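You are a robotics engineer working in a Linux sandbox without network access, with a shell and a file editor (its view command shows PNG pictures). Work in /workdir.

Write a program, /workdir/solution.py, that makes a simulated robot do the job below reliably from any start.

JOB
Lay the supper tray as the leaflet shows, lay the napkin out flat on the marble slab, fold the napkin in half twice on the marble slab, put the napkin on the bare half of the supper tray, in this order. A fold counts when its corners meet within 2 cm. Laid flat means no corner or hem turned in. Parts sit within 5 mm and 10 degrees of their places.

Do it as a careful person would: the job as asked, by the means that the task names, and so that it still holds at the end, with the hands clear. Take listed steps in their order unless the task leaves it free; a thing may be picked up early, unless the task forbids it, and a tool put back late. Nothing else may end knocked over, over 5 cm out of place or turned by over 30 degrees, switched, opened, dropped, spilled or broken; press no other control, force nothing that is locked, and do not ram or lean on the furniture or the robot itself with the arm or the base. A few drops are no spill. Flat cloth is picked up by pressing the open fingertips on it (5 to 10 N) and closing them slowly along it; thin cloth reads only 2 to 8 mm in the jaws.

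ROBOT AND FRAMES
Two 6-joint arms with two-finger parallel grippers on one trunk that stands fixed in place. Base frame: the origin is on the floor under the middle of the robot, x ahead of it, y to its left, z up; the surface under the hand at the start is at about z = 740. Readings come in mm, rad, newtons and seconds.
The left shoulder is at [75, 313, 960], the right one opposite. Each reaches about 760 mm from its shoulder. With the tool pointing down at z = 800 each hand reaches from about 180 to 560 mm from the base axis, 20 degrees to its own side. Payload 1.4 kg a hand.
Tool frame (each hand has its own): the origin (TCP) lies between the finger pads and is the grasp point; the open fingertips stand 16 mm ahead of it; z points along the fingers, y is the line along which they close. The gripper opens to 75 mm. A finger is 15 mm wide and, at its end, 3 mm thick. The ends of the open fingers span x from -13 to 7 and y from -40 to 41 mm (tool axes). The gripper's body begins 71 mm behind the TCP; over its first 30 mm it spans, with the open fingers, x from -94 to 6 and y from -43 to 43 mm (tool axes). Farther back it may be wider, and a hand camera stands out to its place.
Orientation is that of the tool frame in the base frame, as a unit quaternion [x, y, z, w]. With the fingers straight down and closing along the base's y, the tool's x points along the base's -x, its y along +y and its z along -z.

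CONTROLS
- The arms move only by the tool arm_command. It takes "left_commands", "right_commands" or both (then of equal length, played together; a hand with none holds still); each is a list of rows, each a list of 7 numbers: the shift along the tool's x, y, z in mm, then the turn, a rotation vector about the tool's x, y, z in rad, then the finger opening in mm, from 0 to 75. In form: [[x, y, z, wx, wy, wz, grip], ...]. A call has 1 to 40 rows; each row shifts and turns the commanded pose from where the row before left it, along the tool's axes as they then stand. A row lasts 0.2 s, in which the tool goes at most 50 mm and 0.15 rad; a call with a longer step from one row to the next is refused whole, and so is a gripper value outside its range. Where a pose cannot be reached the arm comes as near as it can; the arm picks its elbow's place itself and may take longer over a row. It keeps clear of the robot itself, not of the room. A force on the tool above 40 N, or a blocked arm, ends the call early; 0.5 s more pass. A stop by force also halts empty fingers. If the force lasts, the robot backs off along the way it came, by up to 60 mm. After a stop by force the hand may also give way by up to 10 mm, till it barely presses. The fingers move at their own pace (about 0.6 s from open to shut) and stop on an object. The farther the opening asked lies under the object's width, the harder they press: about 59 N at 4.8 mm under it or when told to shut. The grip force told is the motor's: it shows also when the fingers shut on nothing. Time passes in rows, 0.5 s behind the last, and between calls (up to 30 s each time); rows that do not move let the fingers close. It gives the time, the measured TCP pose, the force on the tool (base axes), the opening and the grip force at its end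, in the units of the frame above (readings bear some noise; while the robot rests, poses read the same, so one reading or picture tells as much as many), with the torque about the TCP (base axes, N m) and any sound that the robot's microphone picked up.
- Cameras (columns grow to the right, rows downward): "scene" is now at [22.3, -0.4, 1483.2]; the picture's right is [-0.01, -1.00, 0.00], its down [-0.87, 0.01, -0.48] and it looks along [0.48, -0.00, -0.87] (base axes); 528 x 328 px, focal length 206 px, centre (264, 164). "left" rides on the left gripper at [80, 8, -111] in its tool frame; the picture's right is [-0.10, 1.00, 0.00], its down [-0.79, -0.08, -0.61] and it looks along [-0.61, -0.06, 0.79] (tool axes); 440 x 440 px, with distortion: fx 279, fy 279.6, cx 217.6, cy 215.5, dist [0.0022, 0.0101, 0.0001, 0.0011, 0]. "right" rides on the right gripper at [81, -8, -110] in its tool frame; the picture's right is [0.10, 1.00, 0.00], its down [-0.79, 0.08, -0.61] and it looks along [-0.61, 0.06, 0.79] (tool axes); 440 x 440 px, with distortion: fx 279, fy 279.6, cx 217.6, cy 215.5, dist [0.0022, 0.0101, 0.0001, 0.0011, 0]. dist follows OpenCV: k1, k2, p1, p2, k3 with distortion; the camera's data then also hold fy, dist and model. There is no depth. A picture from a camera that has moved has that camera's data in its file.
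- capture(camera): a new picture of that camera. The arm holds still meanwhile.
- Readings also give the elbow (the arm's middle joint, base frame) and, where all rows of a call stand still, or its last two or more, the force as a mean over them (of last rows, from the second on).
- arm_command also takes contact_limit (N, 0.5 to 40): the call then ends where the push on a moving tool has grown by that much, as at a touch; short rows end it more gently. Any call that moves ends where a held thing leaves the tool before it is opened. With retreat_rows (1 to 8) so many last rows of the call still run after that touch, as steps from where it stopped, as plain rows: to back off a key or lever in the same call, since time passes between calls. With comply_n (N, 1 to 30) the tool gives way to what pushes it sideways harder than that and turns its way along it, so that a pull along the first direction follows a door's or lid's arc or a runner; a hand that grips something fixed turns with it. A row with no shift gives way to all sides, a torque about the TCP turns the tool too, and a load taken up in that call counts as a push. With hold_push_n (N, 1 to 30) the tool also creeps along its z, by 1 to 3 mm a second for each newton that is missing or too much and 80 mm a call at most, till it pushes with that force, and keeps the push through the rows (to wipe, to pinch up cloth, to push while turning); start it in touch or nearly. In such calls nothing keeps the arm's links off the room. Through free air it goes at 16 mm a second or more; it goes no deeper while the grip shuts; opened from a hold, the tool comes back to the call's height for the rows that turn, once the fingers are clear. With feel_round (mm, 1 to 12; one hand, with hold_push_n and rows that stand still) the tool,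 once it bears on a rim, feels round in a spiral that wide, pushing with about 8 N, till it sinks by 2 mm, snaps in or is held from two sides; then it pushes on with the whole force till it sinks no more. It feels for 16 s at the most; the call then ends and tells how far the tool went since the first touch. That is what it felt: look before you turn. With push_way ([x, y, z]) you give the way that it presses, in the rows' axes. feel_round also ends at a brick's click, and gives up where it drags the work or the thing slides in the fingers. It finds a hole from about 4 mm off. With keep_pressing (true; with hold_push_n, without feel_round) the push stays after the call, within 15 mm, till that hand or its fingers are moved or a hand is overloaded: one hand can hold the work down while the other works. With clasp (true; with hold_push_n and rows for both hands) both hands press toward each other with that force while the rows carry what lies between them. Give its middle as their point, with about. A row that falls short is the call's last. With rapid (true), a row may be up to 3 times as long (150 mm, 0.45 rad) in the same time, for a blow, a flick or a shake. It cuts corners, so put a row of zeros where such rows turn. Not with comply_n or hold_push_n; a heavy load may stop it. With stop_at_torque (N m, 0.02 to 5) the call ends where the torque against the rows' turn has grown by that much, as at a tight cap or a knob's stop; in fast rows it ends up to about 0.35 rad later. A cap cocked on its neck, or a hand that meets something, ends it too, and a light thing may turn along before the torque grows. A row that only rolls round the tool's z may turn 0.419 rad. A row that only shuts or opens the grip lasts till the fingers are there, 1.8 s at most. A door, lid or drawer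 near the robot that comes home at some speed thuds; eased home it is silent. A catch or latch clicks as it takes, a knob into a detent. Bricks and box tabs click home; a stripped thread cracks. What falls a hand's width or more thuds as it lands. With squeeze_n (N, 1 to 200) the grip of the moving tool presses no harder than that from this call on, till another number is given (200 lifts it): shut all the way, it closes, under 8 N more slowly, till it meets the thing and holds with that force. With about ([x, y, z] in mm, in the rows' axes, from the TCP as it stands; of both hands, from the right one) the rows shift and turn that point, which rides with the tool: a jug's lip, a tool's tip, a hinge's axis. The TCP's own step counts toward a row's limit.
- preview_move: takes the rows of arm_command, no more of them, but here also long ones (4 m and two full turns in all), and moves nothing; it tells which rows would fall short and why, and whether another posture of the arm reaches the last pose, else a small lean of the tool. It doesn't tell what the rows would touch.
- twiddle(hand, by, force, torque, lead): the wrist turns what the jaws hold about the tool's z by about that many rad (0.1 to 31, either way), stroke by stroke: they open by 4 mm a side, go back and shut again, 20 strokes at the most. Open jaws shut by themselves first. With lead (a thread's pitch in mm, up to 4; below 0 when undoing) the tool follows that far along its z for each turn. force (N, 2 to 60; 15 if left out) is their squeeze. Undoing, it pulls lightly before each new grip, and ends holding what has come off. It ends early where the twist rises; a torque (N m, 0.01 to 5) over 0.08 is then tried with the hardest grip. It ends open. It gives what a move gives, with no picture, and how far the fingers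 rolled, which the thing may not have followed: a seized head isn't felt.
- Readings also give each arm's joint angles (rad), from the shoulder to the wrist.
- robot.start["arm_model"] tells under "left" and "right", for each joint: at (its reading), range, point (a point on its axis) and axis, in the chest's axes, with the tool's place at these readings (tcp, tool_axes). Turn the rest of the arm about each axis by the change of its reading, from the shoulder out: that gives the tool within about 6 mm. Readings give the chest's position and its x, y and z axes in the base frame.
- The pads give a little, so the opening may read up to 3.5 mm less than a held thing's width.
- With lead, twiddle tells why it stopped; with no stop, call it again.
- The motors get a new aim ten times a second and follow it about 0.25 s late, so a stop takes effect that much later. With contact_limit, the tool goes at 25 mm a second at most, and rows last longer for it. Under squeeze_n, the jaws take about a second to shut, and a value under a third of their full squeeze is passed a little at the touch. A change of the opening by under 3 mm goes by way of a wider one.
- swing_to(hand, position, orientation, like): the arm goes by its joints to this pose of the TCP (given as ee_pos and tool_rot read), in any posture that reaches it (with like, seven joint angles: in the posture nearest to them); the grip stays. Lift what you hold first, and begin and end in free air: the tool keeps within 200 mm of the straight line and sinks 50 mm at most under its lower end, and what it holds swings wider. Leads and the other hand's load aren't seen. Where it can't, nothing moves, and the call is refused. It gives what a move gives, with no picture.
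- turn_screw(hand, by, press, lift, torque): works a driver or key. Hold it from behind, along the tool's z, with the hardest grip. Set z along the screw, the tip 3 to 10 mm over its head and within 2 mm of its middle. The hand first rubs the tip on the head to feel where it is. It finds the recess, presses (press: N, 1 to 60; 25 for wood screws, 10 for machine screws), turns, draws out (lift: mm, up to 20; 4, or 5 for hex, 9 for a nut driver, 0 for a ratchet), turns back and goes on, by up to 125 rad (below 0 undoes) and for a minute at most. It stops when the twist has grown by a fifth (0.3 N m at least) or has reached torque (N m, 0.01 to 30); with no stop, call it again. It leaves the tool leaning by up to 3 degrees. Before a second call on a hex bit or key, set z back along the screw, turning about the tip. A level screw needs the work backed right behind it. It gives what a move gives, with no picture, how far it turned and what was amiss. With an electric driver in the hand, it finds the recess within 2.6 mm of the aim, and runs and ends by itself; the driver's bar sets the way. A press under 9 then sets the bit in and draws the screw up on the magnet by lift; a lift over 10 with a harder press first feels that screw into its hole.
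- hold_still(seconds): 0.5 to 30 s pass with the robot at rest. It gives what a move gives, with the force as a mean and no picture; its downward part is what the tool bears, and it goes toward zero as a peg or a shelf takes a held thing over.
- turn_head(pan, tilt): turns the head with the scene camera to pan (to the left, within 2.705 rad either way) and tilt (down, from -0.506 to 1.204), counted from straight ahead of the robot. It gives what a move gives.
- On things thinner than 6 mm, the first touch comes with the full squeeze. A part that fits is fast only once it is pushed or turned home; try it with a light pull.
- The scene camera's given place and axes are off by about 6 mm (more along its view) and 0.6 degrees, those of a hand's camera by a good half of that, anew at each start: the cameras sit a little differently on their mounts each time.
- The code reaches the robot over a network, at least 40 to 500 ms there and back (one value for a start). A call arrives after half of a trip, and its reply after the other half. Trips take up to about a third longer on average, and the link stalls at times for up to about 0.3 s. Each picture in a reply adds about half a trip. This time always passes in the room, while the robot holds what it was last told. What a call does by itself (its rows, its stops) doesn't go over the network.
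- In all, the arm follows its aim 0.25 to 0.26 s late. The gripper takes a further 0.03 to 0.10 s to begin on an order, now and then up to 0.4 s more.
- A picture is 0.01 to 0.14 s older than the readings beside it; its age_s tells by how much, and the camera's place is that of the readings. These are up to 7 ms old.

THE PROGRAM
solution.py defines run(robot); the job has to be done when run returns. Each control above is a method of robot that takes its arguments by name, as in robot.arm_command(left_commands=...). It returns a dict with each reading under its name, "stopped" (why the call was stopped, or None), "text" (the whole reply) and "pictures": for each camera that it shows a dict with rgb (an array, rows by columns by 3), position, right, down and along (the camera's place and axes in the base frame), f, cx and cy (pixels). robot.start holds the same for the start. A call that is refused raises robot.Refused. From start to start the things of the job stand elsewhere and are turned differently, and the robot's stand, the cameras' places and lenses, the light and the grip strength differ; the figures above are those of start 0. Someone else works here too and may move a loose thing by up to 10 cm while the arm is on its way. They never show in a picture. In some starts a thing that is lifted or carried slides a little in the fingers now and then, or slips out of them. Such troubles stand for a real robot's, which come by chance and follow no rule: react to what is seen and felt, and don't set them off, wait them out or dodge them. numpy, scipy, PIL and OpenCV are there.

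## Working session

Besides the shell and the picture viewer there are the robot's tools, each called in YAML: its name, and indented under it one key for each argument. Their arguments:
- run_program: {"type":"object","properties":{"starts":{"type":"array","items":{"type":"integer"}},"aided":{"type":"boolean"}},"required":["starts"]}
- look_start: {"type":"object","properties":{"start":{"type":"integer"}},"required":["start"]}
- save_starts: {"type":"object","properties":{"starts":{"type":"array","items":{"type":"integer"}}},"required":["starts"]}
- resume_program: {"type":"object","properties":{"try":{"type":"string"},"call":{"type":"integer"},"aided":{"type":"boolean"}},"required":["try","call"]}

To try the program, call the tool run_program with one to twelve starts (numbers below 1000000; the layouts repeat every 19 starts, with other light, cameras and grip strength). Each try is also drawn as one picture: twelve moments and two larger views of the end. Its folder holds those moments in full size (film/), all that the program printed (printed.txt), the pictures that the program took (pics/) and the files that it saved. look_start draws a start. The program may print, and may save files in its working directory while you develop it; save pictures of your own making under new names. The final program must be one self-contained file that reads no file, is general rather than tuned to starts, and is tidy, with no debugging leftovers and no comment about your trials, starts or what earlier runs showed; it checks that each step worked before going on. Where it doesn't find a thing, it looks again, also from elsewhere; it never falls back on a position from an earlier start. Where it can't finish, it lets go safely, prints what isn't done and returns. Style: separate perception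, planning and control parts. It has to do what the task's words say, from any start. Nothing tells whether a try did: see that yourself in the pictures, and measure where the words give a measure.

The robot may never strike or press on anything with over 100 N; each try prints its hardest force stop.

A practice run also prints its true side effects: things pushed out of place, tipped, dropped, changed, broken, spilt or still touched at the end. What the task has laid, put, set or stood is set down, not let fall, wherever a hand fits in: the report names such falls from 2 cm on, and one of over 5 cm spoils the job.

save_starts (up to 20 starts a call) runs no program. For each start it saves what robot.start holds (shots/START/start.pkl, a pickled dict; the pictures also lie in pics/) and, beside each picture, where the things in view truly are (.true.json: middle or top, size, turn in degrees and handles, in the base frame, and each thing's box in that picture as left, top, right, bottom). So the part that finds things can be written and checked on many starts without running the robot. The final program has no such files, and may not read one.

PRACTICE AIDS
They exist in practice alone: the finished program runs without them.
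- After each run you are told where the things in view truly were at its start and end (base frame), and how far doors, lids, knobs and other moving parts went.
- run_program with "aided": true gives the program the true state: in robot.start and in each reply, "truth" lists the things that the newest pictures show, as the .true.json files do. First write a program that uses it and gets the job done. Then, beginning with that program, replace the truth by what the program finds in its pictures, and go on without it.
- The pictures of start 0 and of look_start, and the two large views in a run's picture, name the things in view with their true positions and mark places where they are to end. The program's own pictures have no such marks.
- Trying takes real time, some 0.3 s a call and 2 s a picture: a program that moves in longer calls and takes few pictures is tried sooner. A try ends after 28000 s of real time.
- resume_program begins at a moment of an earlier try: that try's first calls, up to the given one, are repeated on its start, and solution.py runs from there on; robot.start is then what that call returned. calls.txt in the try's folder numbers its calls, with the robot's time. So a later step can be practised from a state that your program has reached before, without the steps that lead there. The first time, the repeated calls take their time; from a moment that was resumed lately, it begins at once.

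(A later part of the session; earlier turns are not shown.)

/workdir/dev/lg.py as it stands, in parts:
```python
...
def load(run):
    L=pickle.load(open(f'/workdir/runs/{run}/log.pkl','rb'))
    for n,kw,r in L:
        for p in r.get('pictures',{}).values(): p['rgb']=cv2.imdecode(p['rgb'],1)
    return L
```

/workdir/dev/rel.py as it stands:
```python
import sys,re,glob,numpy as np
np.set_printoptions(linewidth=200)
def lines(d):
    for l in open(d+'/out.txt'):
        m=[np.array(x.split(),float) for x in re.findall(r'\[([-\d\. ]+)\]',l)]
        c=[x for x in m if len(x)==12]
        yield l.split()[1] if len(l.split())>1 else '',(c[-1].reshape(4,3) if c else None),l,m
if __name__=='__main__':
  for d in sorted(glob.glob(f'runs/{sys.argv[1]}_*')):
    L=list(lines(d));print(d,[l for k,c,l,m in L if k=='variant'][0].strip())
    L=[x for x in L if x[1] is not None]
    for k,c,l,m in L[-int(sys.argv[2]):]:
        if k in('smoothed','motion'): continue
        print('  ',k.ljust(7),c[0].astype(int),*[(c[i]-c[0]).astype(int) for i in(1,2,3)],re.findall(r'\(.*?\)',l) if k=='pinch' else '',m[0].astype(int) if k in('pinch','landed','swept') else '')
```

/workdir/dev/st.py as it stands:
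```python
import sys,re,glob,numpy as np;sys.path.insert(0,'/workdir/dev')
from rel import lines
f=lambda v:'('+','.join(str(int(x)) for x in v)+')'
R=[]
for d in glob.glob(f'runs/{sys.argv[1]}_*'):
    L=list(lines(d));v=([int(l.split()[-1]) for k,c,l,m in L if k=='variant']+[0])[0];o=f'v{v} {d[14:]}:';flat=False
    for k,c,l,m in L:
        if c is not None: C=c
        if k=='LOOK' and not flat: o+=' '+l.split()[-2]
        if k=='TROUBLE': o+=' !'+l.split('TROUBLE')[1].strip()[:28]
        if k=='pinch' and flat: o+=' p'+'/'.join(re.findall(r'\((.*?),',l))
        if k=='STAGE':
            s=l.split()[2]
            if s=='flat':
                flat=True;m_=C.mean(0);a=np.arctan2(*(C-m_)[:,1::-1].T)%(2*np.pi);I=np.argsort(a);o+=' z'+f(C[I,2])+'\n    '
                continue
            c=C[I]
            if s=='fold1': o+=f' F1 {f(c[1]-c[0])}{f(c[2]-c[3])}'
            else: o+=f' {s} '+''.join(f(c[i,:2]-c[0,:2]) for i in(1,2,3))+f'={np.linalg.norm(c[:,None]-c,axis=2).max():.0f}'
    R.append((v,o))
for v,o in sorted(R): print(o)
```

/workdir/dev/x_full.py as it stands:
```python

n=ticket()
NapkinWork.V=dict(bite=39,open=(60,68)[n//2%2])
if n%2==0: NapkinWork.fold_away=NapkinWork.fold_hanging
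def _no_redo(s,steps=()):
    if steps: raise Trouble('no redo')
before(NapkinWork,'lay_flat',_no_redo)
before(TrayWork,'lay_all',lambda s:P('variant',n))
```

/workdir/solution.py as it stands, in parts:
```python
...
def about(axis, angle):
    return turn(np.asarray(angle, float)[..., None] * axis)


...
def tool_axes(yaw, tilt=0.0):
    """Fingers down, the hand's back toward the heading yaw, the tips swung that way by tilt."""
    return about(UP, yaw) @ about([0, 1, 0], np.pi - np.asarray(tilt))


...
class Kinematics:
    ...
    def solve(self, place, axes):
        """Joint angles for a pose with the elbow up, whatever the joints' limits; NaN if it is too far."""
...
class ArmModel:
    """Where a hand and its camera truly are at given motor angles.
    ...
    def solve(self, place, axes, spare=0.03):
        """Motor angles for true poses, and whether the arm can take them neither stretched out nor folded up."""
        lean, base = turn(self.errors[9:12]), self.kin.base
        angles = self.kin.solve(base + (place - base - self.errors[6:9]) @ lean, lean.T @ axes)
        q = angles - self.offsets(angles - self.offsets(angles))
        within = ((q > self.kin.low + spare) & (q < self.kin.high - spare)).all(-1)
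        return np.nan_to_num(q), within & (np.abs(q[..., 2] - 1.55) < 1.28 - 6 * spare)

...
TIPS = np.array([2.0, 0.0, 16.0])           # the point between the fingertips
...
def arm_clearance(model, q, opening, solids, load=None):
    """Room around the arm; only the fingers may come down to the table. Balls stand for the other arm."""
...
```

```bash
cd /workdir && cat dev/t_drag.py | head -30; cat > dev/t_g.py <<'E'
import sys,glob,re,numpy as np
sys.path.insert(0,'/workdir/dev')
from rel import lines
f=lambda v:''.join(f'{x:4.0f}' for x in v)
def folds(runs):
 for n in runs:
  for d in sorted(glob.glob(f'/workdir/runs/{n}_*')):
    I=None;e={'d':d}
    try:
     for k,c,l,m in lines(d):
        if c is not None: C=c
        if k=='STAGE' and 'flat' in l and I is None: I=np.argsort(np.arctan2(*(C-C.mean(0))[:,1::-1].T)%(2*np.pi));e['flat']=C[I];continue
        if I is None: continue
        c=C[I]
        if k=='LOOK' and 'landed' not in e: e['flat']=c
        if k=='pinch': e['p']=[[float(v) for v in x.split(',')] for x in re.findall(r'\((.*?)\)',l)];e.pop('w1',0)
        if k=='watch': k='w2' if 'w1' in e else 'w1'
        if k in('pinch','w1','w2','landed'): e[k]=c,[x for x in m if len(x)==6][0].reshape(2,3),int(l.split()[0]),float(l.split()[-1])
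        if k in('opened','risen','smoothed'): e[k]=c
        if k=='LOOK': e['top']=float(l.split()[-1])-740;e['sides']=m[0]
        if k=='STAGE' and 'fold1' in l: e['end']=c;break
    except IndexError: continue
    if 'end' in e and 'w2' in e: yield e
if __name__=='__main__':
  R=[]
  for e in folds(sys.argv[1:]):
    d=e['d']
    for h,(a,b) in enumerate(((1,0),(2,3))):
        s=np.array([1,1-2*h,1]);g=lambda k:(e[k][0][a]-e[k][1][h])*s
        ee=(e['end'][a]-e['end'][b])[0];tf=(e['landed'][1][h]-e['landed'][0][b])[0]
        R.append((h,ee-tf,f"{d[14:17]}{d[23:]:>4} {'LR'[h]} {f(np.array(e['p'][h])*[10,1,1])} z{e['flat'][a][2]:3.0f}|{f(((e['flat'][a]-e['pinch'][1][h])*s)[:2])}|{f([(e['pinch'][0][b]-e['pinch'][1][h])[0],(e['w1'][0][b]-e['w1'][1][h])[0],e['w1'][1][h][2]])}|{f(g('w1'))}|{f(g('landed'))}|{f([tf,ee,ee-tf,e['top'],e['sides'][2-2*h]])}"))
  print('            op yaw tilt     |flat-tip|F0  F1  z   | w1 corner  | landed     | tf   e stored top side')
  for r in sorted(R): print(r[2])
E
python3 dev/t_g.py 044 047 049 050 051 | grep -v ' L '
```

```text
import sys,glob,re,numpy as np
from rel import lines
R=[[],[]]
for n in sys.argv[1:]:
  for d in sorted(glob.glob(f'/workdir/runs/{n}_*')):
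    I=None;e=None;tip=None;w=None
    for kk,c,l,m in lines(d):
        if c is not None: C=c
        if kk=='STAGE' and 'flat' in l and I is None: I=np.argsort(np.arctan2(*(C-C.mean(0))[:,1::-1].T)%(2*np.pi));C0=C[I]
        if I is None or e is not None: continue
        if kk=='pinch': p=(C[I],m[0].reshape(-1,3));w=None;info=re.findall(r'\((.*?)\)',l)
        if kk=='watch' and w is None: w=(C[I],m[1].reshape(-1,3))
        if kk=='landed' and len(m[0])==6: tip=(C[I],m[0].reshape(-1,3))
        if kk=='STAGE' and 'fold1' in l: e=C[I]
    if e is None or tip is None: continue
    y=p[1][0]-p[1][1];y[2]=0;y/=np.linalg.norm(y);x=np.array([y[1],-y[0],0])
    y2=tip[0][0]-tip[0][3];y2[2]=0;y2/=np.linalg.norm(y2);x2=np.array([y2[1],-y2[0],0])
    for h,(t,b) in enumerate([(1,0),(2,3)]):
        err=(e[t]-e[b])@x2;s=err-(tip[1][h]-tip[0][b])@x2
        R[h].append((s,f"{d[-12:]} {info[h]:18} s {s:4.0f} err {err:4.0f} F0 {(C0[b]-p[1][h])@x:4.0f} Fp {(p[0][b]-p[1][h])@x:4.0f} Fw {(w[0][b]-p[1][h])@x:4.0f} zw {w[1][h][2]:4.0f} slid {(tip[0][b]-w[0][b])@x:3.0f} ins {abs((C0[t]-p[1][h])@y):3.0f} bite {(p[1][h]-C0[t])@x:3.0f} z {C0[t][2]:3.0f} len {(C0[b]-C0[t])@x:4.0f}"))
for r in R:
    for s,o in sorted(r): print(o)
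    print()
            op yaw tilt     |flat-tip|F0  F1  z   | w1 corner  | landed     | tf   e stored top side
049 407 R   19  87  15 z  1| -24  15| 236 131 128|   2  14   8|   4  16   9| -22 -45 -23  36 112
050 419 R   17  89  19 z  4| -12  29| 252 157 127|  -1  33   9|  10  32   9| -19  -1  18  17 146
047 331 R   18  82  10 z 12|  -7  30| 252 153 128|   1  30   3|  -6  29   5| -28  -9  19  15 144
044 231 R   18  91  34 z  1| -16  19| 250 144 128|   3  18  -2|   2  20  -3| -22  -2  20  22 142
050 418 R   17  93  15 z  1| -16  20| 247 153 127|  -3  32   8| -14  21   7| -22  -1  21  20 142
051 448 R   19  90  10 z  1| -19  14| 244 141 127|   1   6  -1|   1   7  -1| -17   8  25  18 135
047 330 R   18  95  35 z 10| -20  29| 254 160 128|   3  26  13|  -2  24  19| -31  -3  28  15 149
044 255 R   16  94   9 z  1| -20  27| 251 151 127| -13  23  24| -13  22  25| -32  -3  29  20 143
049 408 R   17  86  39 z  5| -18  22| 252 144 129|  15  12  12|   7  24  10| -26   3  29  19 143
049 412 R   19  94  35 z  1| -17  29| 250 142 130|  -1  19  14|   1  20  16| -19  10  29  22 136
044 230 R   18  97  44 z  1| -11  33| 264 160 129|   7  29  -3|   3  29   4| -32  -2  30  22 138
049 410 R   16  88  10 z  5| -16  22| 258 167 124|  10  26   7|  -1  32  11| -28   2  30  15 144
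049 416 R   17  92  15 z  1| -20  21| 254 149 124|  -2   9  11|   0  12  12| -28   2  30  27 145
050 434 R   18  92  14 z  2| -23  22| 255 160 125| -12  19  -1| -15  18  -1| -26   4  30  22 140
049 409 R   16  91  20 z  1| -14  25| 255 161 127|   3  11  11|   2  14  11| -28   3  31  21 146
044 216 R   18  94  29 z  5| -22  20| 249 152 128|   2  23   0|   1  23   0| -28   4  32  15 140
044 274 R   18  89   5 z  1| -20  29| 252 152 127|  -4  14 -11|  -4  16 -11| -26   7  33  22 136
049 402 R   18  89  34 z  3| -20  25| 254 155 126|   4  26   1|   3  28   0| -28   5  33  15 140
044 235 R   20  90  34 z 17| -15  25| 255 150 131|   3  21   3|   3  22   4| -25   9  34  16 141
044 236 R   17  88  15 z  4| -11  25| 258 165 128|   3  26  11|   3  26  12| -27   7  34  16 140
044 254 R   17  91  34 z  1| -20  20| 262 159 128|   2  23  -1|   0  23   1| -31   3  34  22 139
047 293 R   19  86  10 z  1| -20  26| 256 156 126|   3  24   1|   2  24   1| -38  -4  34  22 143
047 311 R   17  93  40 z  5| -19  26| 258 153 130|  -3  16   7|  -5  16   8| -36  -2  34  21 146
050 421 R   18  91  40 z  6| -17  24| 257 149 129|   3  16  12|   2  18  12| -29   5  34  26 143
051 437 R   19  95  14 z  1| -19  18| 246 142 127|  -2  11  -2|  -1  12  -1| -25   9  34  26 139
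051 446 R   17  89  19 z 10| -25  -1| 253 148 122|  -7   1   7|  -8   1   7| -23  12  35  17 138
047 288 R   17  91  34 z 13| -19  20| 262 157 129|  -5  14   9|  -5  15   9| -41  -5  36  21 147
049 401 R   20  94  40 z  1| -15  41| 260 155 126|  -5  27  -7|  -6  30  -5| -29   7  36  26 140
044 211 R   17  92  40 z  2| -11  31| 259 152 132|  -7  15   5| -10  17   3| -31   7  38  27 140
044 273 R   18  91  39 z  2| -14  26| 252 139 128|   3  15  14|   3  15  14| -28  11  39  22 138
047 325 R   20  93  35 z  1| -15  32| 255 159 127|   6  27   0|   7  28   0| -43  -3  40  22 147
050 423 R   22  91  19 z 17| -22   8| 253 149 127|  -5  10  16|  -3  11  18| -27  15  42  15 133
050 432 R   19  91  24 z 13| -22  26| 248 148 127|   4  27   0|   3  28   0| -24  18  42  17 138
044 217 R   18  91  15 z  1| -14  32| 256 151 127|   3  18  12|   2  21  12| -33  11  44  21 136
050 424 R   17  90  25 z  5| -17  29| 261 154 127|   6  23   1|   5  25  -2| -26  20  46  15 149
047 306 R   19  87  35 z  1| -20  27| 257 160 128|   5  12  -2|   5  13  -1| -40  10  50  15 141
047 287 R   18  92  34 z 17| -12  31| 262 164 129|  12  35   3|  19  24   8| -51   1  52  16 134
044 212 R   15  88  35 z 11| -16  28| 244 133 132|   5  13 -13|  11  14  -9| -15  38  53  22 130
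049 413 R   20  96  40 z  1| -13  32| 258 150 130|  -1  18   6|  -4  17   8| -26  27  53  22 140
050 436 R   18  92  24 z  1| -15  28| 256 157 128|  -8  21  -5|  -8  23  -3| -29  25  54  33 121
051 444 R   18  84  20 z  7| -20  17| 250 138 126|  -9  22   9|  -9  23  10| -28  26  54  21 140
047 326 R   15  92  40 z 12| -18  23| 262 148 128|  11   8 -11|   7   8 -13| -42  13  55  17 130
049 406 R   20  96  34 z  1| -20  24| 260 151 129|   2   9   4|   3  11   3| -39  17  56  21 138
051 439 R   17  92  34 z  8| -13  18| 263 159 131|   7  25  19|   2  24  20| -33  24  57  18 146
047 292 R   16  94  45 z  1| -14  29| 257 151 128|   9  24  16|   5  20  19| -42  17  59  18 142
049 403 R   17  93  30 z  1| -21  19| 252 140 127|   0  13   2|   2  16  -4| -27  35  62  21 124
050 433 R   16  90  25 z  1| -17  26| 261 157 126|   1  17  13|   2  17  14| -48  23  71  29 157
047 312 R   16  84  10 z 13| -11  21| 263 168 129|   1  19   8|   3  20  11| -42  31  73  16 131
047 307 R   18  93  40 z  1| -15  24| 260 158 130|   7  28   9|   4  31   7| -42  39  81  21 139
```

```bash
cd /workdir && for r in 042 044 049 050; do echo == $r; python3 dev/st.py $r | tr -d '\n' | sed 's/v[0-9]* \([0-9]*\):/\n\1/g' | sed 's/^\([0-9]*\) .* z(/\1 z(/; s/  */ /g; s/ even [^ ]*//g; s/!\([a-z ]*\)/!/g' | cut -c1-200; echo; done; for r in 042 044 049 050; do grep -h -A1 "self.fold(hands.both\|self.fold(self.hands.both" $(ls -d runs/${r}_* | head -1)/solution.py; done
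```

```text
== 042

125 z(2,12,18,11) !!!1.8/0.7 F1 (19,-22,9)(-209,113,9) p1.8 fold2 (17,-13)(-151,-127)(13,-41)=204 ironed (21,-5)(-140,-120)(15,-13)=198 !
118 z(8,16,8,17) p1.6/2.0 F1 (1,10,0)(18,10,0) p3.1 fold2 (1,9)(0,9)(-21,9)=27 ironed (1,9)(0,11)(-13,14)=23 p3.0 tray (0,7)(0,7)(-10,8)=16
114 z(1,17,1,22) !['stopped p1.6/1.6 F1 (-18,12,0)(4,5,-2) p2.3 fold2 (-18,10)(-1,9)(-22,-70)=89 ironed (-19,10)(7,-15)(-39,-71)=87 p2.7 tray (-19,3)(4,-18)(-31,-87)=97
132 z(7,16,1,10) p1.9/1.5 F1 (-10,0,-2)(-5,-3,-2) p2.5 fold2 (-11,1)(-11,-1)(-8,-2)=20 ironed (-10,-1)(-7,4)(-6,2)=11 p7.1 tray (-10,1)(-9,-2)(-9,-16)=19
130 z(1,16,1,12) p1.6/1.9 F1 (-9,14,0)(13,10,7) p1.9 fold2 (-9,10)(-28,9)(-34,-3)=36 ironed (-9,9)(-21,9)(-23,1)=23 p1.9 tray (-9,10)(-20,11)(-19,-1)=23
129 z(3,2,1,20) p1.7/1.7 F1 (-7,13,0)(9,8,10) p2.3 fold2 (-9,12)(-11,12)(-16,-7)=23 ironed (-9,11)(-6,13)(-9,-7)=21 p2.3 tray (-9,10)(-7,10)(-5,-8)=19
126 z(8,11,1,23) p1.9/1.9 F1 (-3,3,1)(-1,6,7) p3.5 fold2 (-2,3)(-3,6)(-1,2)=7 ironed (-2,3)(-2,6)(1,3)=6 p8.3 tray (-2,1)(-2,2)(2,-10)=13
119 z(4,12,16,16) p1.7/1.3 F1 (-2,6,0)(0,10,-5) p2.3 fold2 (-2,5)(2,4)(-9,3)=15 ironed (-3,4)(6,4)(-3,2)=11 p2.5 tray (-3,1)(6,0)(-1,-12)=14
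115 z(12,13,7,15) p1.7/1.6 F1 (-13,8,-4)(1,0,3) p2.0 fold2 (-14,7)(-3,8)(3,-3)=20 ironed (-15,8)(-3,8)(8,-3)=25 p2.4 tray (-14,6)(1,4)(8,-6)=25
120 z(1,15,6,9) p1.7/2.0 F1 (-5,10,0)(30,18,4) p2.6 fold2 (-7,10)(6,-10)(-29,-1)=41 ironed (-7,12)(12,-13)(-17,9)=38 p3.0 tray (-7,12)(15,-8)(-13,3)=32
123 z(11,17,7,13) p1.6/8.1 F1 (9,-9,-6)(2,-6,4) p2.2 fold2 (11,-11)(15,-2)(-56,-77)=104 ironed (10,-11)(14,-1)(-65,-81)=113 p3.8 tray (9,-14)(12,-10)(-58,-97)=113

== 044

236 z(5,15,4,13) p1.7/1.7 F1 (-14,11,-1)(7,4,3) p3.1 fold2 (-14,11)(-20,15)(-25,8)=28 ironed (-14,12)(-18,15)(-20,12)=24 p2.4 tray (-17,8)(-22,10)(-21,3)=24
255 z(3,18,1,10) p1.9/1.6 F1 (5,-5,0)(-3,-1,8) p1.9 fold2 (4,-12)(4,-7)(11,-38)=40 ironed (5,-13)(8,-6)(14,-39)=41 p2.6 tray (5,-13)(3,-10)(9,-46)=47
254 z(1,17,1,10) p1.9/1.7 F1 (-4,13,0)(3,6,8) p3.1 fold2 (-3,10)(-1,7)(-2,3)=10 ironed (-3,10)(0,8)(0,5)=10 p2.2 tray (-4,8)(0,5)(1,2)=9
274 z(2,16,1,11) p1.6/1.8 F1 (2,1,0)(7,2,9) p3.8 fold2 (2,1)(-2,4)(-10,-4)=16 ironed (2,1)(-1,5)(-5,1)=8 p2.0 tray (0,2)(-4,3)(-7,-6)=11
211 z(18,15,2,17) p1.8/1.7 F1 (-10,5,1)(7,6,1) p2.7 fold2 (-9,3)(-2,2)(-21,-16)=27 ironed (-10,4)(1,1)(-18,-19)=28 p3.5 tray (-9,2)(3,2)(-6,-13)=18
273 z(5,13,2,14) p1.5/1.8 F1 (-1,4,0)(11,3,4) p3.0 fold2 (-1,6)(-1,0)(-16,-2)=23 ironed (0,6)(1,2)(-7,2)=11 p2.1 tray (-3,5)(-1,0)(-4,-16)=22
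235 z(11,15,17,10) p1.7/2.0 F1 (-6,11,0)(9,1,8) p7.0 !3.8 fold2 (-6,8)(-9,10)(-30,5)=34 ironed (-5,8)(-7,13)(-12,6)=22 p2.8 tray (-4,6)(-4,9)(-9,3)=20
212 z(10,15,12,19) p1.5/1.5 F1 (-77,2,0)(38,33,-7)
217 z(6,15,1,15) p1.6/1.8 F1 (4,-2,0)(11,5,3) p2.9 fold2 (4,-2)(0,-10)(-11,-7)=24 ironed (3,-2)(1,-2)(-4,-3)=11 p1.8 tray (3,-1)(2,-4)(-1,-9)=11
216 z(5,15,5,17) p1.5/1.8 F1 (-12,8,-2)(4,3,3) p9.8 !2.2 fold2 (-11,4)(-22,11)(-14,-10)=25 ironed (-11,3)(-19,14)(-9,-9)=25 p2.5 tray (-12,2)(-25,13)(-9,-14)=31
230 z(2,16,1,16) p1.5/1.8 F1 (-9,12,0)(-2,11,11) p2.5 fold2 (-9,9)(-4,9)(-13,3)=16 ironed (-9,10)(2,9)(-3,3)=13 p2.2 tray (-9,6)(0,1)(-3,-2)=11
231 z(9,15,1,21) p1.5/1.8 F1 (2,4,1)(-2,1,3) p2.7 fold2 (3,3)(-5,9)(-13,-2)=17 ironed (3,3)(-4,9)(-2,4)=10 p2.0 tray (1,3)(-6,3)(-2,-5)=9

== 049

412 z(1,13,1,9) p1.6/1.9 F1 (3,4,0)(10,0,5) p2.8 fold2 (3,5)(12,2)(0,-1)=16 ironed (3,5)(13,4)(9,6)=14 stretched (2,5)(12,4)(7,5)=13 p2.5 tray (2,4)(13,-2)(9,0)=18
406 z(3,14,1,9) p1.7/2.0 F1 (3,9,0)(17,11,6) p2.6 fold2 (4,8)(3,6)(-17,-9)=28 ironed (5,8)(7,8)(-10,12)=18 stretched (4,8)(6,6)(-12,10)=19 !!'t be r !!'t be r !!'t be r p2.4 !'t be carried tray (-33,7
416 z(3,12,1,15) p1.6/1.7 F1 (-1,0,1)(2,2,0) p2.1 fold2 (0,1)(-7,-2)(-5,-26)=28 ironed (-1,1)(-4,15)(-4,-21)=36 stretched (-1,1)(-3,12)(0,-18)=30 !!'t be r p2.3 tray (-3,0)(-4,10)(12,-47)=60
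407 z(5,15,1,17) p1.9/1.9 F1 (6,-8,35)(-45,19,-9) p2.2/1.9 F1 (15,2,0)(42,-5,0) p6.7 !4.1 fold2 (20,3)(25,23)(-12,-12)=51 ironed (21,7)(19,18)(-10,-14)=45 stretched (14,1)(13,29)(-16,-10)=49 p2.2 !'t 
408 z(5,11,5,17) p1.7/1.7 F1 (9,-5,2)(3,1,2) p2.4 fold2 (10,-5)(-8,13)(-7,-17)=30 ironed (9,-6)(-8,15)(0,-6)=27 stretched (9,-5)(-9,15)(0,-6)=27 !!'t be r !!'t be r !!'t be r p2.4 !'t be carried tray 
413 z(6,16,1,10) p1.7/2.0 F1 (-1,12,0)(27,16,-8) p6.4 !3.2 fold2 (-2,11)(3,3)(-12,1)=19 ironed (-1,11)(6,6)(-6,4)=13 stretched (-2,11)(5,5)(-7,3)=15 p2.3 !'t be carried tray (3,18)(0,40)(-18,47)=50 p2
409 z(1,13,1,12) p1.6/1.6 F1 (-4,3,2)(3,-3,1) p2.3 fold2 (-3,-1)(-3,-30)(-2,-22)=31 ironed (-4,-1)(-1,-6)(5,-22)=23 stretched (-4,-2)(-1,-7)(8,-22)=23 p2.7 !'t be carried tray (-5,-1)(2,2)(12,-15)=22 
410 z(4,2,5,9) p1.9/1.6 F1 (-4,-3,12)(2,-2,4) p2.1 fold2 (1,-3)(2,-3)(-8,-17)=19 ironed (1,-4)(3,-5)(-3,-15)=16 stretched (2,-3)(4,-4)(-4,-12)=13 p2.2 !, or a han tray (-1,-1)(1,-2)(5,-25)=26 !'t be r
401 z(5,13,1,13) p1.6/2.0 F1 (-5,6,0)(7,3,4) p2.8 fold2 (-6,8)(4,6)(2,-11)=24 ironed (-5,8)(5,6)(6,-9)=20 stretched (-6,8)(5,6)(6,-6)=18 !!'t be r p2.0 tray (-6,7)(5,5)(11,-19)=31
402 z(5,13,3,11) p1.8/1.8 F1 (-7,9,0)(5,-3,9) p2.5 fold2 (-7,9)(7,3)(-7,-4)=20 ironed (-6,7)(9,5)(1,2)=16 stretched (-6,7)(10,5)(2,3)=18 p2.5 tray (-6,7)(9,0)(1,-1)=18
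403 z(2,15,1,11) p1.7/1.7 F1 (-72,0,6)(35,27,-7) p2.0/2.3 F1 (2,12,0)(46,9,4) p2.9 fold2 (0,14)(20,0)(-22,-14)=44 ironed (1,14)(18,15)(-13,9)=32 stretched (0,14)(18,16)(-9,5)=30 p2.6 tray (-1,15)(16,1

== 050

436 z(1,16,1,11) p1.8/1.8 F1 (-56,2,5)(25,22,24) p2.1/9.4 F1 (6,7,0)(25,6,5) p3.8 fold2 (10,7)(18,1)(-11,-1)=31 ironed (9,6)(19,-1)(-5,1)=25 p1.8 tray (4,8)(15,3)(-9,-18)=32
424 z(10,16,5,14) p1.7/1.7 F1 (4,-2,-1)(20,-2,9) p2.9 fold2 (6,-2)(9,-5)(-15,-25)=37 ironed (12,-4)(13,-4)(-1,-24)=26 ironed (12,-4)(13,-4)(0,-24)=25 ironed (27,2)(29,1)(19,-18)=29
423 z(8,15,18,11) p1.8/2.2 F1 (1,-3,0)(15,6,1) p2.4 fold2 (2,-3)(-3,-2)(-22,2)=28 ironed (1,-3)(1,13)(-12,16)=23 p2.6 tray (2,-1)(1,12)(-9,15)=20
418 z(3,15,1,16) p1.7/1.7 F1 (-12,6,0)(-1,2,2) p2.7 fold2 (-12,3)(-12,1)(-12,-6)=16 ironed (-12,3)(-11,2)(-8,-3)=12 p3.6 tray (-12,-2)(-13,-7)(-4,-18)=18
433 z(2,15,1,12) p2.0/1.6 F1 (12,8,0)(23,11,-6) p1.6/2.0 F1 (3,18,-1)(11,135,-11) p2.3/2.0 p2.3/2.3 p2.0/2.0 !['stopped p2.0/2.3 p2.0/2.3 p2.0/2.0 p2.7 p7.4/1.6 p2.0/1.6 p2.3/1.6 p3.1 p8.2/1.6
430 !!'t be taken wh !'t be taken wh !'t be taken wh !'t be taken wh !'t be taken wh !'t be taken wh !'t be taken wh
420 ![None ![None ![None ![None ![None ![None ![None ![None ![None
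419 z(9,13,4,18) p1.7/1.7 F1 (-2,4,1)(-1,-4,7) p4.1 fold2 (-2,4)(5,3)(2,-6)=11 ironed (-1,3)(6,2)(7,-6)=12 p2.6 tray (-1,2)(7,-1)(5,-9)=13
432 z(5,16,13,20) p1.4/1.9 F1 (-4,11,0)(18,-1,10) p3.6 fold2 (-4,10)(4,6)(-16,1)=21 ironed (-4,11)(4,7)(-10,7)=15 p2.4 tray (-4,8)(7,5)(-4,1)=12
434 z(14,16,3,9) p1.8/1.8 F1 (0,3,1)(4,-3,4) p3.0 fold2 (0,2)(3,2)(0,-4)=7 ironed (-1,2)(3,1)(2,-2)=5 p1.8 tray (-2,0)(2,0)(0,-8)=9
421 z(6,17,6,20) p1.6/1.8 F1 (-1,5,0)(5,2,2) p2.2 fold2 (-2,5)(13,3)(4,-3)=20 ironed (-2,4)(16,7)(17,6)=19 p2.2 tray (-2,3)(17,3)(20,-4)=23

        hems, forward = self.fold(hands.both, [(3, 0, 16), (0, 3, 12)], [(0, 25, 0), (0, 80, 0), (0, 140, 0)],
                                  0.5, 28, (21, 34), 6, 62, 0, (16, 3))
        hems, forward = self.fold(hands.both, [(3, 0, 19), (0, 3, 24)], lift=[(0, 25, 0), (0, 80, 0), (0, 160, 0), (15, 124, 0)],
                                  drag=92, bite=self.V['bite1'], dip=0.5, stubs=(20, 35), aside=4, height=17, lean=0)
        hems, forward = self.fold(hands.both, [(3, 0, 19), (0, 3, 24)], lift=[(0, 25, 0), (0, 80, 0), (0, 160, 0), (15, 124, 0)],
                                  drag=92, bite=29, dip=0.5, stubs=(19, 35), aside=5.5, height=17, lean=0)
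        hems, forward = self.fold(hands.both, [(3, 0, 19), (0, 3, 24)], lift=[(0, 25, 0), (0, 80, 0), (0, 160, 0), (15, 124, 0)],
                                  drag=92, bite=29, dip=0.5, stubs=(19, 35), aside=5.5, height=17, lean=0)
```

```bash
cd /workdir && ls -d runs/025_*; d=$(ls -d runs/025_* | head -1); grep -n -i "revers\|def run" $d/solution.py | head; sed -n '/^def run(robot)/,/development wrapper/p' $d/solution.py | head -70 | cut -c1-220; grep -H variant runs/025_*/out.txt
```

```text
runs/025_start10
runs/025_start13
runs/025_start14
runs/025_start17
runs/025_start2
runs/025_start26
runs/025_start29
runs/025_start3
runs/025_start32
runs/025_start33
runs/025_start7
runs/025_start8
1252:def run(robot):
1298:def run(robot):
def run(robot):
    n=ticket();H=begin(robot);T=Tb();tray=np.array(truth()['supper tray']['centre']);T.slab=at_height(tray+[15,330,0],740);T.bare=tray+[-64,0,0];P('variant',n)
    H.solids=dict(tray=Box(tray,[170,115,12]),things=Box(tray+[125,0,30],[35,105,48]),leaflet=Box(T.slab+[310,0,130],[5,330,150],about([0,1,0],.47)))
    T.tray=H.solids['tray'];W=NapkinWork(H,T)
    def attempt(f):
        for _ in range(2):
            try: f();return W.look()
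            except Trouble as t: P('TROUBLE',t);W.put_down();W.look()
    try:
        W.look();attempt(W.draw_out)
        W.middle[1]=T.slab[1]-45
        if n%3==0 or tray[1]>-20:
            W.middle[0]=405;attempt(lambda:W.spread(*plan_spread(W,3,0,(38,36))))
            W.middle[0]=max(385,T.slab[0]-50);attempt(lambda:W.spread(*plan_spread(W,1,0,(24,30))))
        else:
            W.middle[0]=max(372,T.slab[0]-50);W.k=2;attempt(lambda:W.spread(*plan_spread(W,3,0,((38,55)[n%3-1],36)),-1))
        for k,f in enumerate(W.napkin.frame()):
            if cors()[norm(cors()-f).argmin(),2]>746: pat(W,k,(7,16)[n%2],(4,25)[n//2%2])
        W.look();inset=(36,50)[n//6]
        attempt(lambda:fold(W,H.both,[(3,0,inset),(0,3,inset)],7,.5,pat=n%2))
        attempt(lambda:fold(W,[H.left],[(1,0,(72,56)[n%2])],11,1.2,lean=(0,.4,.7)[n%3],pat=n//2%2))
        H.let_go=lambda arms,ahead:let_go(H,arms,ahead,20);W.move_to_tray()
        W.middle=at_height(T.bare,748);W.table.slab=W.middle;W.look()
    finally: quiet(H)


# ---- development wrapper
def run(robot):
    np.set_printoptions(precision=1, suppress=True, linewidth=170)
    w = _Logged(robot); t = _tm.time(); globals()['DEV'] = w
    try: _run(w)
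    except Exception as e: print('CRASH', repr(e)[:100]); print(_tb.format_exc(), file=open('out.txt', 'a'))
    finally:
        _pk.dump(w.log, open('log.pkl', 'wb')); print('real time', round(_tm.time() - t), 'cpu', round(_tm.process_time()))
runs/025_start10/out.txt:37 variant 2
runs/025_start13/out.txt:37 variant 7
runs/025_start14/out.txt:37 variant 6
runs/025_start17/out.txt:37 variant 5
runs/025_start2/out.txt:37 variant 1
runs/025_start26/out.txt:37 variant 3
runs/025_start29/out.txt:37 variant 0
runs/025_start3/out.txt:37 variant 9
runs/025_start32/out.txt:37 variant 10
runs/025_start33/out.txt:37 variant 8
runs/025_start7/out.txt:37 variant 4
runs/025_start8/out.txt:37 variant 11
```

```bash
cd /workdir; mkdir -p tmp/v051 && cp dev/p[0-9]*.py dev/x_full.py dev/fake.py tmp/v051/; sed -n 1,200p dev/p0_geometry.py | grep -v '^$' | head -190; cat dev/p4_planning.py | grep -v '^$' | head -60
```

```text
"""Lays the supper tray, then flattens the napkin, folds it twice and puts it on the tray.
Parts: geometry, perception, planning, control and the job. Lengths are in mm, angles in rad."""
from contextlib import suppress
from functools import cached_property, reduce
import cv2
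import numpy as np
from scipy import ndimage
from scipy.sparse.csgraph import dijkstra
from scipy.spatial.transform import Rotation
# ======================================================================================
# Geometry
# ======================================================================================
TABLE_Z = 740.0
JOINTS = [0, 1, 3, 4, 5, 6]          # the third of the seven readings is no joint
UP = np.array([0.0, 0.0, 1.0])
class Trouble(Exception):
    """A step could not be done as planned."""
def norm(v):
    return np.sqrt(np.einsum("...i,...i", v, v))
def unit(v):
    return np.asarray(v, float) / np.maximum(norm(v), 1e-9)[..., None]
def turn(vector):
    """Rotation matrices of rotation vectors."""
    vector = np.asarray(vector, float)
    return Rotation.from_rotvec(vector.reshape(-1, 3)).as_matrix().reshape(vector.shape + (3,))
def turn_vector(matrix):
    return Rotation.from_matrix(matrix.reshape(-1, 3, 3)).as_rotvec().reshape(matrix.shape[:-1])
def about(axis, angle):
    return turn(np.asarray(angle, float)[..., None] * axis)
def apply(matrix, vector):
    return (matrix @ np.asarray(vector, float)[..., None])[..., 0]
def compose(outer, inner):
    """A pose is a place and axes."""
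    return outer[0] + outer[1] @ inner[0], outer[1] @ inner[1]
def inverse(pose):
    return -pose[0] @ pose[1], pose[1].T
def wrap(angle, period=2 * np.pi):
    return (angle + period / 2) % period - period / 2
def heading(v):
    return np.arctan2(np.asarray(v)[..., 1], np.asarray(v)[..., 0])
def way(angle):
    return np.stack([np.cos(angle), np.sin(angle), np.zeros_like(angle)], -1)
def at_height(point, z):
    return np.stack(np.broadcast_arrays(np.asarray(point)[..., 0], np.asarray(point)[..., 1], z), -1).astype(float)
def combinations(*ranges):
    return [grid.ravel() for grid in np.meshgrid(*ranges, indexing="ij")]
def resample(rows, marks, count):
    """So many rows, evenly spaced by their rising marks."""
    return np.array([np.interp(np.linspace(marks[0], marks[-1], count), marks, column) for column in rows.T]).T
def tool_axes(yaw, tilt=0.0):
    """Fingers down, the hand's back toward the heading yaw, the tips swung that way by tilt."""
    return about(UP, yaw) @ about([0, 1, 0], np.pi - np.asarray(tilt))
def camera_axes(picture):
    return turn(turn_vector(np.array([picture["right"], picture["down"], picture["along"]]).T))
class Kinematics:
    """One arm's joints, from the model that the robot gives. All methods take arrays of poses too."""
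    MARGIN = 0.09
    LEVEL = np.array([0, 0, np.pi / 2, 0, np.pi / 2, 0])    # the posture with the tool pointing along x
    def __init__(self, start, side):
        model = start["arm_model"][side]
        chest, origin = np.array(start["chest axes"]).T, np.array(start["chest position"])
        self.at = np.array(model["at"])[JOINTS]
        limits = np.array(model["range"])[JOINTS]
        self.low, self.high = limits[:, 0] + self.MARGIN, limits[:, 1] - self.MARGIN
        self.points = np.array(model["point"])[JOINTS] @ chest.T + origin
        self.axes = unit(np.array(model["axis"])[JOINTS] @ chest.T)
        self.tcp = chest @ model["tcp"] + origin
        self.tool = turn(turn_vector(chest @ np.array(model["tool_axes"]).T))
        self.base = self.points[0]
        self.level = self.chain(self.LEVEL)
    def chain(self, q):
        """The tool's place and axes, and each joint's point and axis."""
        steps = about(self.axes, q - self.at)
        rot, shift, points, axes = np.eye(3) + 0 * steps[..., 0, :, :], 0.0, [], []
        for joint, (point, axis) in enumerate(zip(self.points, self.axes)):
            points.append(rot @ point + shift)
            axes.append(rot @ axis)
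            rot = rot @ steps[..., joint, :, :]
            shift = points[-1] - rot @ point
        return rot @ self.tcp + shift, rot @ self.tool, np.stack(points, -2), np.stack(axes, -2)
    def pose(self, q):
        return self.chain(q)[:2]
    def bearing(self, point):
        return heading(np.asarray(point)[..., :2] - self.base[:2])
    def solve(self, place, axes):
        """Joint angles for a pose with the elbow up, whatever the joints' limits; NaN if it is too far."""
        tcp, tool, points, joint_axes = self.level
        wrist0 = at_height(points[4], points[5, 2])
        wrist = place + axes @ (tool.T @ (wrist0 - tcp))
        yaw = self.bearing(wrist) - self.bearing(wrist0)
        rest = about(UP, -yaw) @ axes @ tool.T
        pitch = np.arctan2(-rest[..., 2, 0], rest[..., 0, 0])
        swing = np.arcsin(np.clip(rest[..., 1, 0], -1, 1))
        roll = np.arctan2(-rest[..., 1, 2], rest[..., 1, 1])
        shoulder, elbow, bend, end0, end = [norm(p[..., :2] - self.base[:2]) - 1j * p[..., 2]
                                            for p in (*points[1:4], wrist0, wrist)]
        upper, fore = elbow - shoulder, bend - elbow
        span = end - (end0 - bend) * np.exp(1j * pitch) - shoulder
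        with np.errstate(invalid="ignore"):
            lift = np.arccos((abs(upper) ** 2 + abs(span) ** 2 - abs(fore) ** 2) / (2 * abs(upper * span)))
        first = np.angle(span / upper) - lift
        second = np.angle((span - upper * np.exp(1j * np.nan_to_num(first))) / fore)
        return self.LEVEL + np.stack([yaw * joint_axes[0, 2], wrap(first), wrap(second - first), wrap(pitch - second),
                                      swing * joint_axes[4, 2], roll * joint_axes[5, 0]], -1)
class ArmModel:
    """Where a hand and its camera truly are at given motor angles.
    The errors are joint offsets, a shift and a turn of the base, those of the camera, and the droop of four links."""
    SPREAD = np.r_[np.radians([0.6, 0.4, 0.4, 3, 3, 3]), 20, 20, 8, np.radians([0.3, 1, 0.01]), 3.5, 3.5, 3.5,
                   np.radians([0.3, 0.3, 0.3, 0.1, 0.12, 0.15, 0.12])]
    DROOP = np.radians([0.37, 0.04, 1.18, -0.69])
    BACKLASH = np.radians([0.2, 0.08, 0.05, 0.09, 0.14, 0.1])
    def __init__(self, start, side):
        self.side, self.kin = side, Kinematics(start, side)
        picture = start["pictures"][side]
        self.mount_place = self.kin.tool.T @ (picture["position"] - self.kin.tcp)
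        self.mount_axes = self.kin.tool.T @ camera_axes(picture)
        self.errors, self.white = 0 * self.SPREAD, np.zeros(2)
    @staticmethod
    def overhang(q):
        pitch = np.cumsum(q * [0, 1, 1, 1, 0, 0], -1)
        return np.sin(pitch) * [0, 1, 1, 1, 0, 0] + np.cos(pitch) * np.cos(q) * [0, 0, 0, 0, 1, 0]
    def offsets(self, q):
        return self.errors[:6] + self.overhang(q) * np.r_[0, self.DROOP + self.errors[18:], 0]
    def chain(self, q):
        lean, base = turn(self.errors[9:12]), self.kin.base
        shift = base + self.errors[6:9] - lean @ base
        place, axes, points, joint_axes = self.kin.chain(q + self.offsets(q))
        return place @ lean.T + shift, lean @ axes, points @ lean.T + shift, joint_axes @ lean.T
    def pose(self, q):
        return self.chain(q)[:2]
    def solve(self, place, axes, spare=0.03):
        """Motor angles for true poses, and whether the arm can take them neither stretched out nor folded up."""
        lean, base = turn(self.errors[9:12]), self.kin.base
        angles = self.kin.solve(base + (place - base - self.errors[6:9]) @ lean, lean.T @ axes)
        q = angles - self.offsets(angles - self.offsets(angles))
        within = ((q > self.kin.low + spare) & (q < self.kin.high - spare)).all(-1)
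        return np.nan_to_num(q), within & (np.abs(q[..., 2] - 1.55) < 1.28 - 6 * spare)
    def mount(self):
        return self.mount_place + self.errors[12:15], turn(self.errors[15:18]) @ self.mount_axes
    def camera(self, q):
        (place, axes), (offset, mount) = self.pose(q), self.mount()
# ======================================================================================
# Planning: paths
# ======================================================================================
BODY = [Box([0, 0, 822], [175, 498, 56]), Box([0, 0, 1200], [45, 55, 400])]    # the robot's deck and mast, with a margin
ARM_GAP = 20.0      # the robot keeps its links this far apart
def clearance(middles, radii, solids):
    """Least distance from each set of balls to any of the solids."""
    return np.min([(solid.distance(middles) - radii).min(-1) for solid in solids] + [np.full(middles.shape[:-2], 99.0)], 0)
def gap_between(first, first_radii, second, second_radii):
    return (norm(first[..., :, None, :] - second[..., None, :, :]) - first_radii[:, None] - second_radii).min((-1, -2))
def arm_clearance(model, q, opening, solids, load=None):
    """Room around the arm; only the fingers may come down to the table. Balls stand for the other arm."""
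    rest, hand = slice(FINGER_BALLS.stop - 6, None), slice(FINGER_BALLS.stop - 6, HAND_BALLS.stop)
    middles, radii = model.balls(q, opening, true=False)
    own = gap_between(middles[..., hand, :], radii[hand], middles[..., UPPER_ARM_BALLS, :], radii[UPPER_ARM_BALLS])
    body = clearance(middles[..., :-2, :], radii[:-2], BODY + [s for s in solids if isinstance(s, Balls)])
    middles, radii = model.balls(q, opening)
    table = (middles[..., rest, 2] - radii[rest]).min(-1) - TABLE_Z
    around = clearance(middles[..., :-2, :], radii[:-2], [s for s in solids if not isinstance(s, Balls)])
    if load:
        place, axes = model.pose(q)
        carried = place[..., None, :] + load.middles @ np.swapaxes(axes, -1, -2)
        around = np.minimum(around, clearance(carried, load.radii, BODY + solids))
    return np.min([own - ARM_GAP + 5, body, table, around], 0)
def arm_solid(model, q, opening):
    middles, radii = model.balls(q, opening, true=False)
    return Balls(middles, radii + ARM_GAP - 5)
def pose_line(start, end, step):
    """Poses along a straight line; the steps are measured at the fingertips."""
    tips = [place + axes @ TIPS for place, axes in (start, end)]
    spin = turn_vector(start[1].T @ end[1])
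    count = int(max(norm(tips[1] - tips[0]), 150 * norm(spin)) / step) + 1
    share = np.arange(1, count + 1)[:, None] / count
    axes = start[1] @ turn(spin * share)
    return tips[0] + (tips[1] - tips[0]) * share - axes @ TIPS, axes
def straight_path(model, q, poses, step):
    path = [q]
    for pose in poses:
        more, good = model.solve(*pose_line(model.pose(path[-1]), pose, step), spare=0)
        if not good[-1] or good.mean() < 0.6:
            raise Trouble("a straight move is out of reach")
        path += list(more[good])
    return path[1:]
def joint_path(model, stops, step):
    path = []
    for start, end in zip(stops, stops[1:]):
        places, axes = model.pose(np.linspace(start, end, 6))
        spins = turn_vector(np.swapaxes(axes[:-1], 1, 2) @ axes[1:])
        length = 5 * max(norm(np.diff(places, axis=0)).max(), 330 * norm(spins).max())
        path += list(np.linspace(start, end, int(length / step) + 2)[1:])
def free_path(model, start, end, room, step, margin=12.0):
    """A path that keeps the margin, by way of higher poses if need be. room(q) gives the clearance."""
    ends, axes = model.pose(np.array([start, end]))
    limits = room(np.array([start, end])) - 1.5
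    def free(q):
        needed = (limits + 0.1 * norm(model.pose(q)[0][:, None] - ends)).min(1)
        return room(q) >= np.minimum(margin, needed)
    if limits[1] < -8:
        raise Trouble("the goal of a move is taken up")
```

```bash
cd /workdir && cat > dev/t_flip.py <<'E'
import sys,pickle,numpy as np
sys.path.insert(0,'/workdir');import solution as S
from solution import *
st=pickle.load(open('/workdir/shots/3/start.pkl','rb'))
M={h:ArmModel(st,h) for h in('left','right')}
for h,ys in(('left',(270,330,380,420)),('right',(10,70,120,160))):
  for y in ys:
    for yaw in(90,-90):
      o=[]
      for x,z in((310,25),(330,25),(350,25),(370,25),(390,25),(410,25),(300,295),(400,240),(510,110)):
        ls=np.arange(0,80,5);ax=about([0,-1,0],np.radians(ls))@tool_axes(np.radians(yaw),0)
        q,g=M[h].solve(np.array([x,y,740+z])-ax@TIPS,ax);g&=arm_clearance(M[h],q,30,[])>4
        o.append(f'{ls[g].min():2d}-{ls[g].max():2d}' if g.any() else '  -  ')
      print(h[0],y,f'{yaw:3d}',*o)
E
python3 dev/t_flip.py
```

```text
l 270  90  0-10  0-15  0-20  0-25  0-25  0-30 15-60  5-55  0-70
l 270 -90  0-15  0-15  0-20  0-25  0-30  0-35 15-65  5-60  0-70
l 330  90  0-15  0-15  0-20  0-25  0-30  0-35 15-65  5-60  0-70
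l 330 -90  0-10  0-15  0-20  0-25  0-25  0-30 15-60  0-55  0-70
l 380  90  0-20  0-25  0-30  0-30  0-35  0-45 15-70  5-65  0-75
l 380 -90  0-10  0-15  0-20  0-25  0-30  0-35 15-65  5-55  0-70
l 420  90  0-30  0-30  0-35  0-40  0-45  0-55 15-75  5-70  0-75
l 420 -90  0-15  0-15  0-20  0-25  0-30  0-35 15-15  5-60  0-70
r 10  90  0-35  0-40  0-45  0-55  0-60  0-65 30-75 20-75 20-75
r 10 -90   -     -     -     -     -     -     -     -   70-75
r 70  90  0-35  0-40  0-45  0-55  5-60  5-65 40-75 30-75 35-75
r 70 -90   -     -     -     -     -     -     -     -   75-75
r 120  90  0-35  5-40 10-45 15-55 20-60 25-65 55-70 45-75 50-75
r 120 -90   -     -     -     -     -     -     -     -   75-75
r 160  90 20-35 25-40 30-45 35-55 40-65 40-65   -   60-75 65-75
r 160 -90   -     -     -     -     -     -     -     -     -  
```

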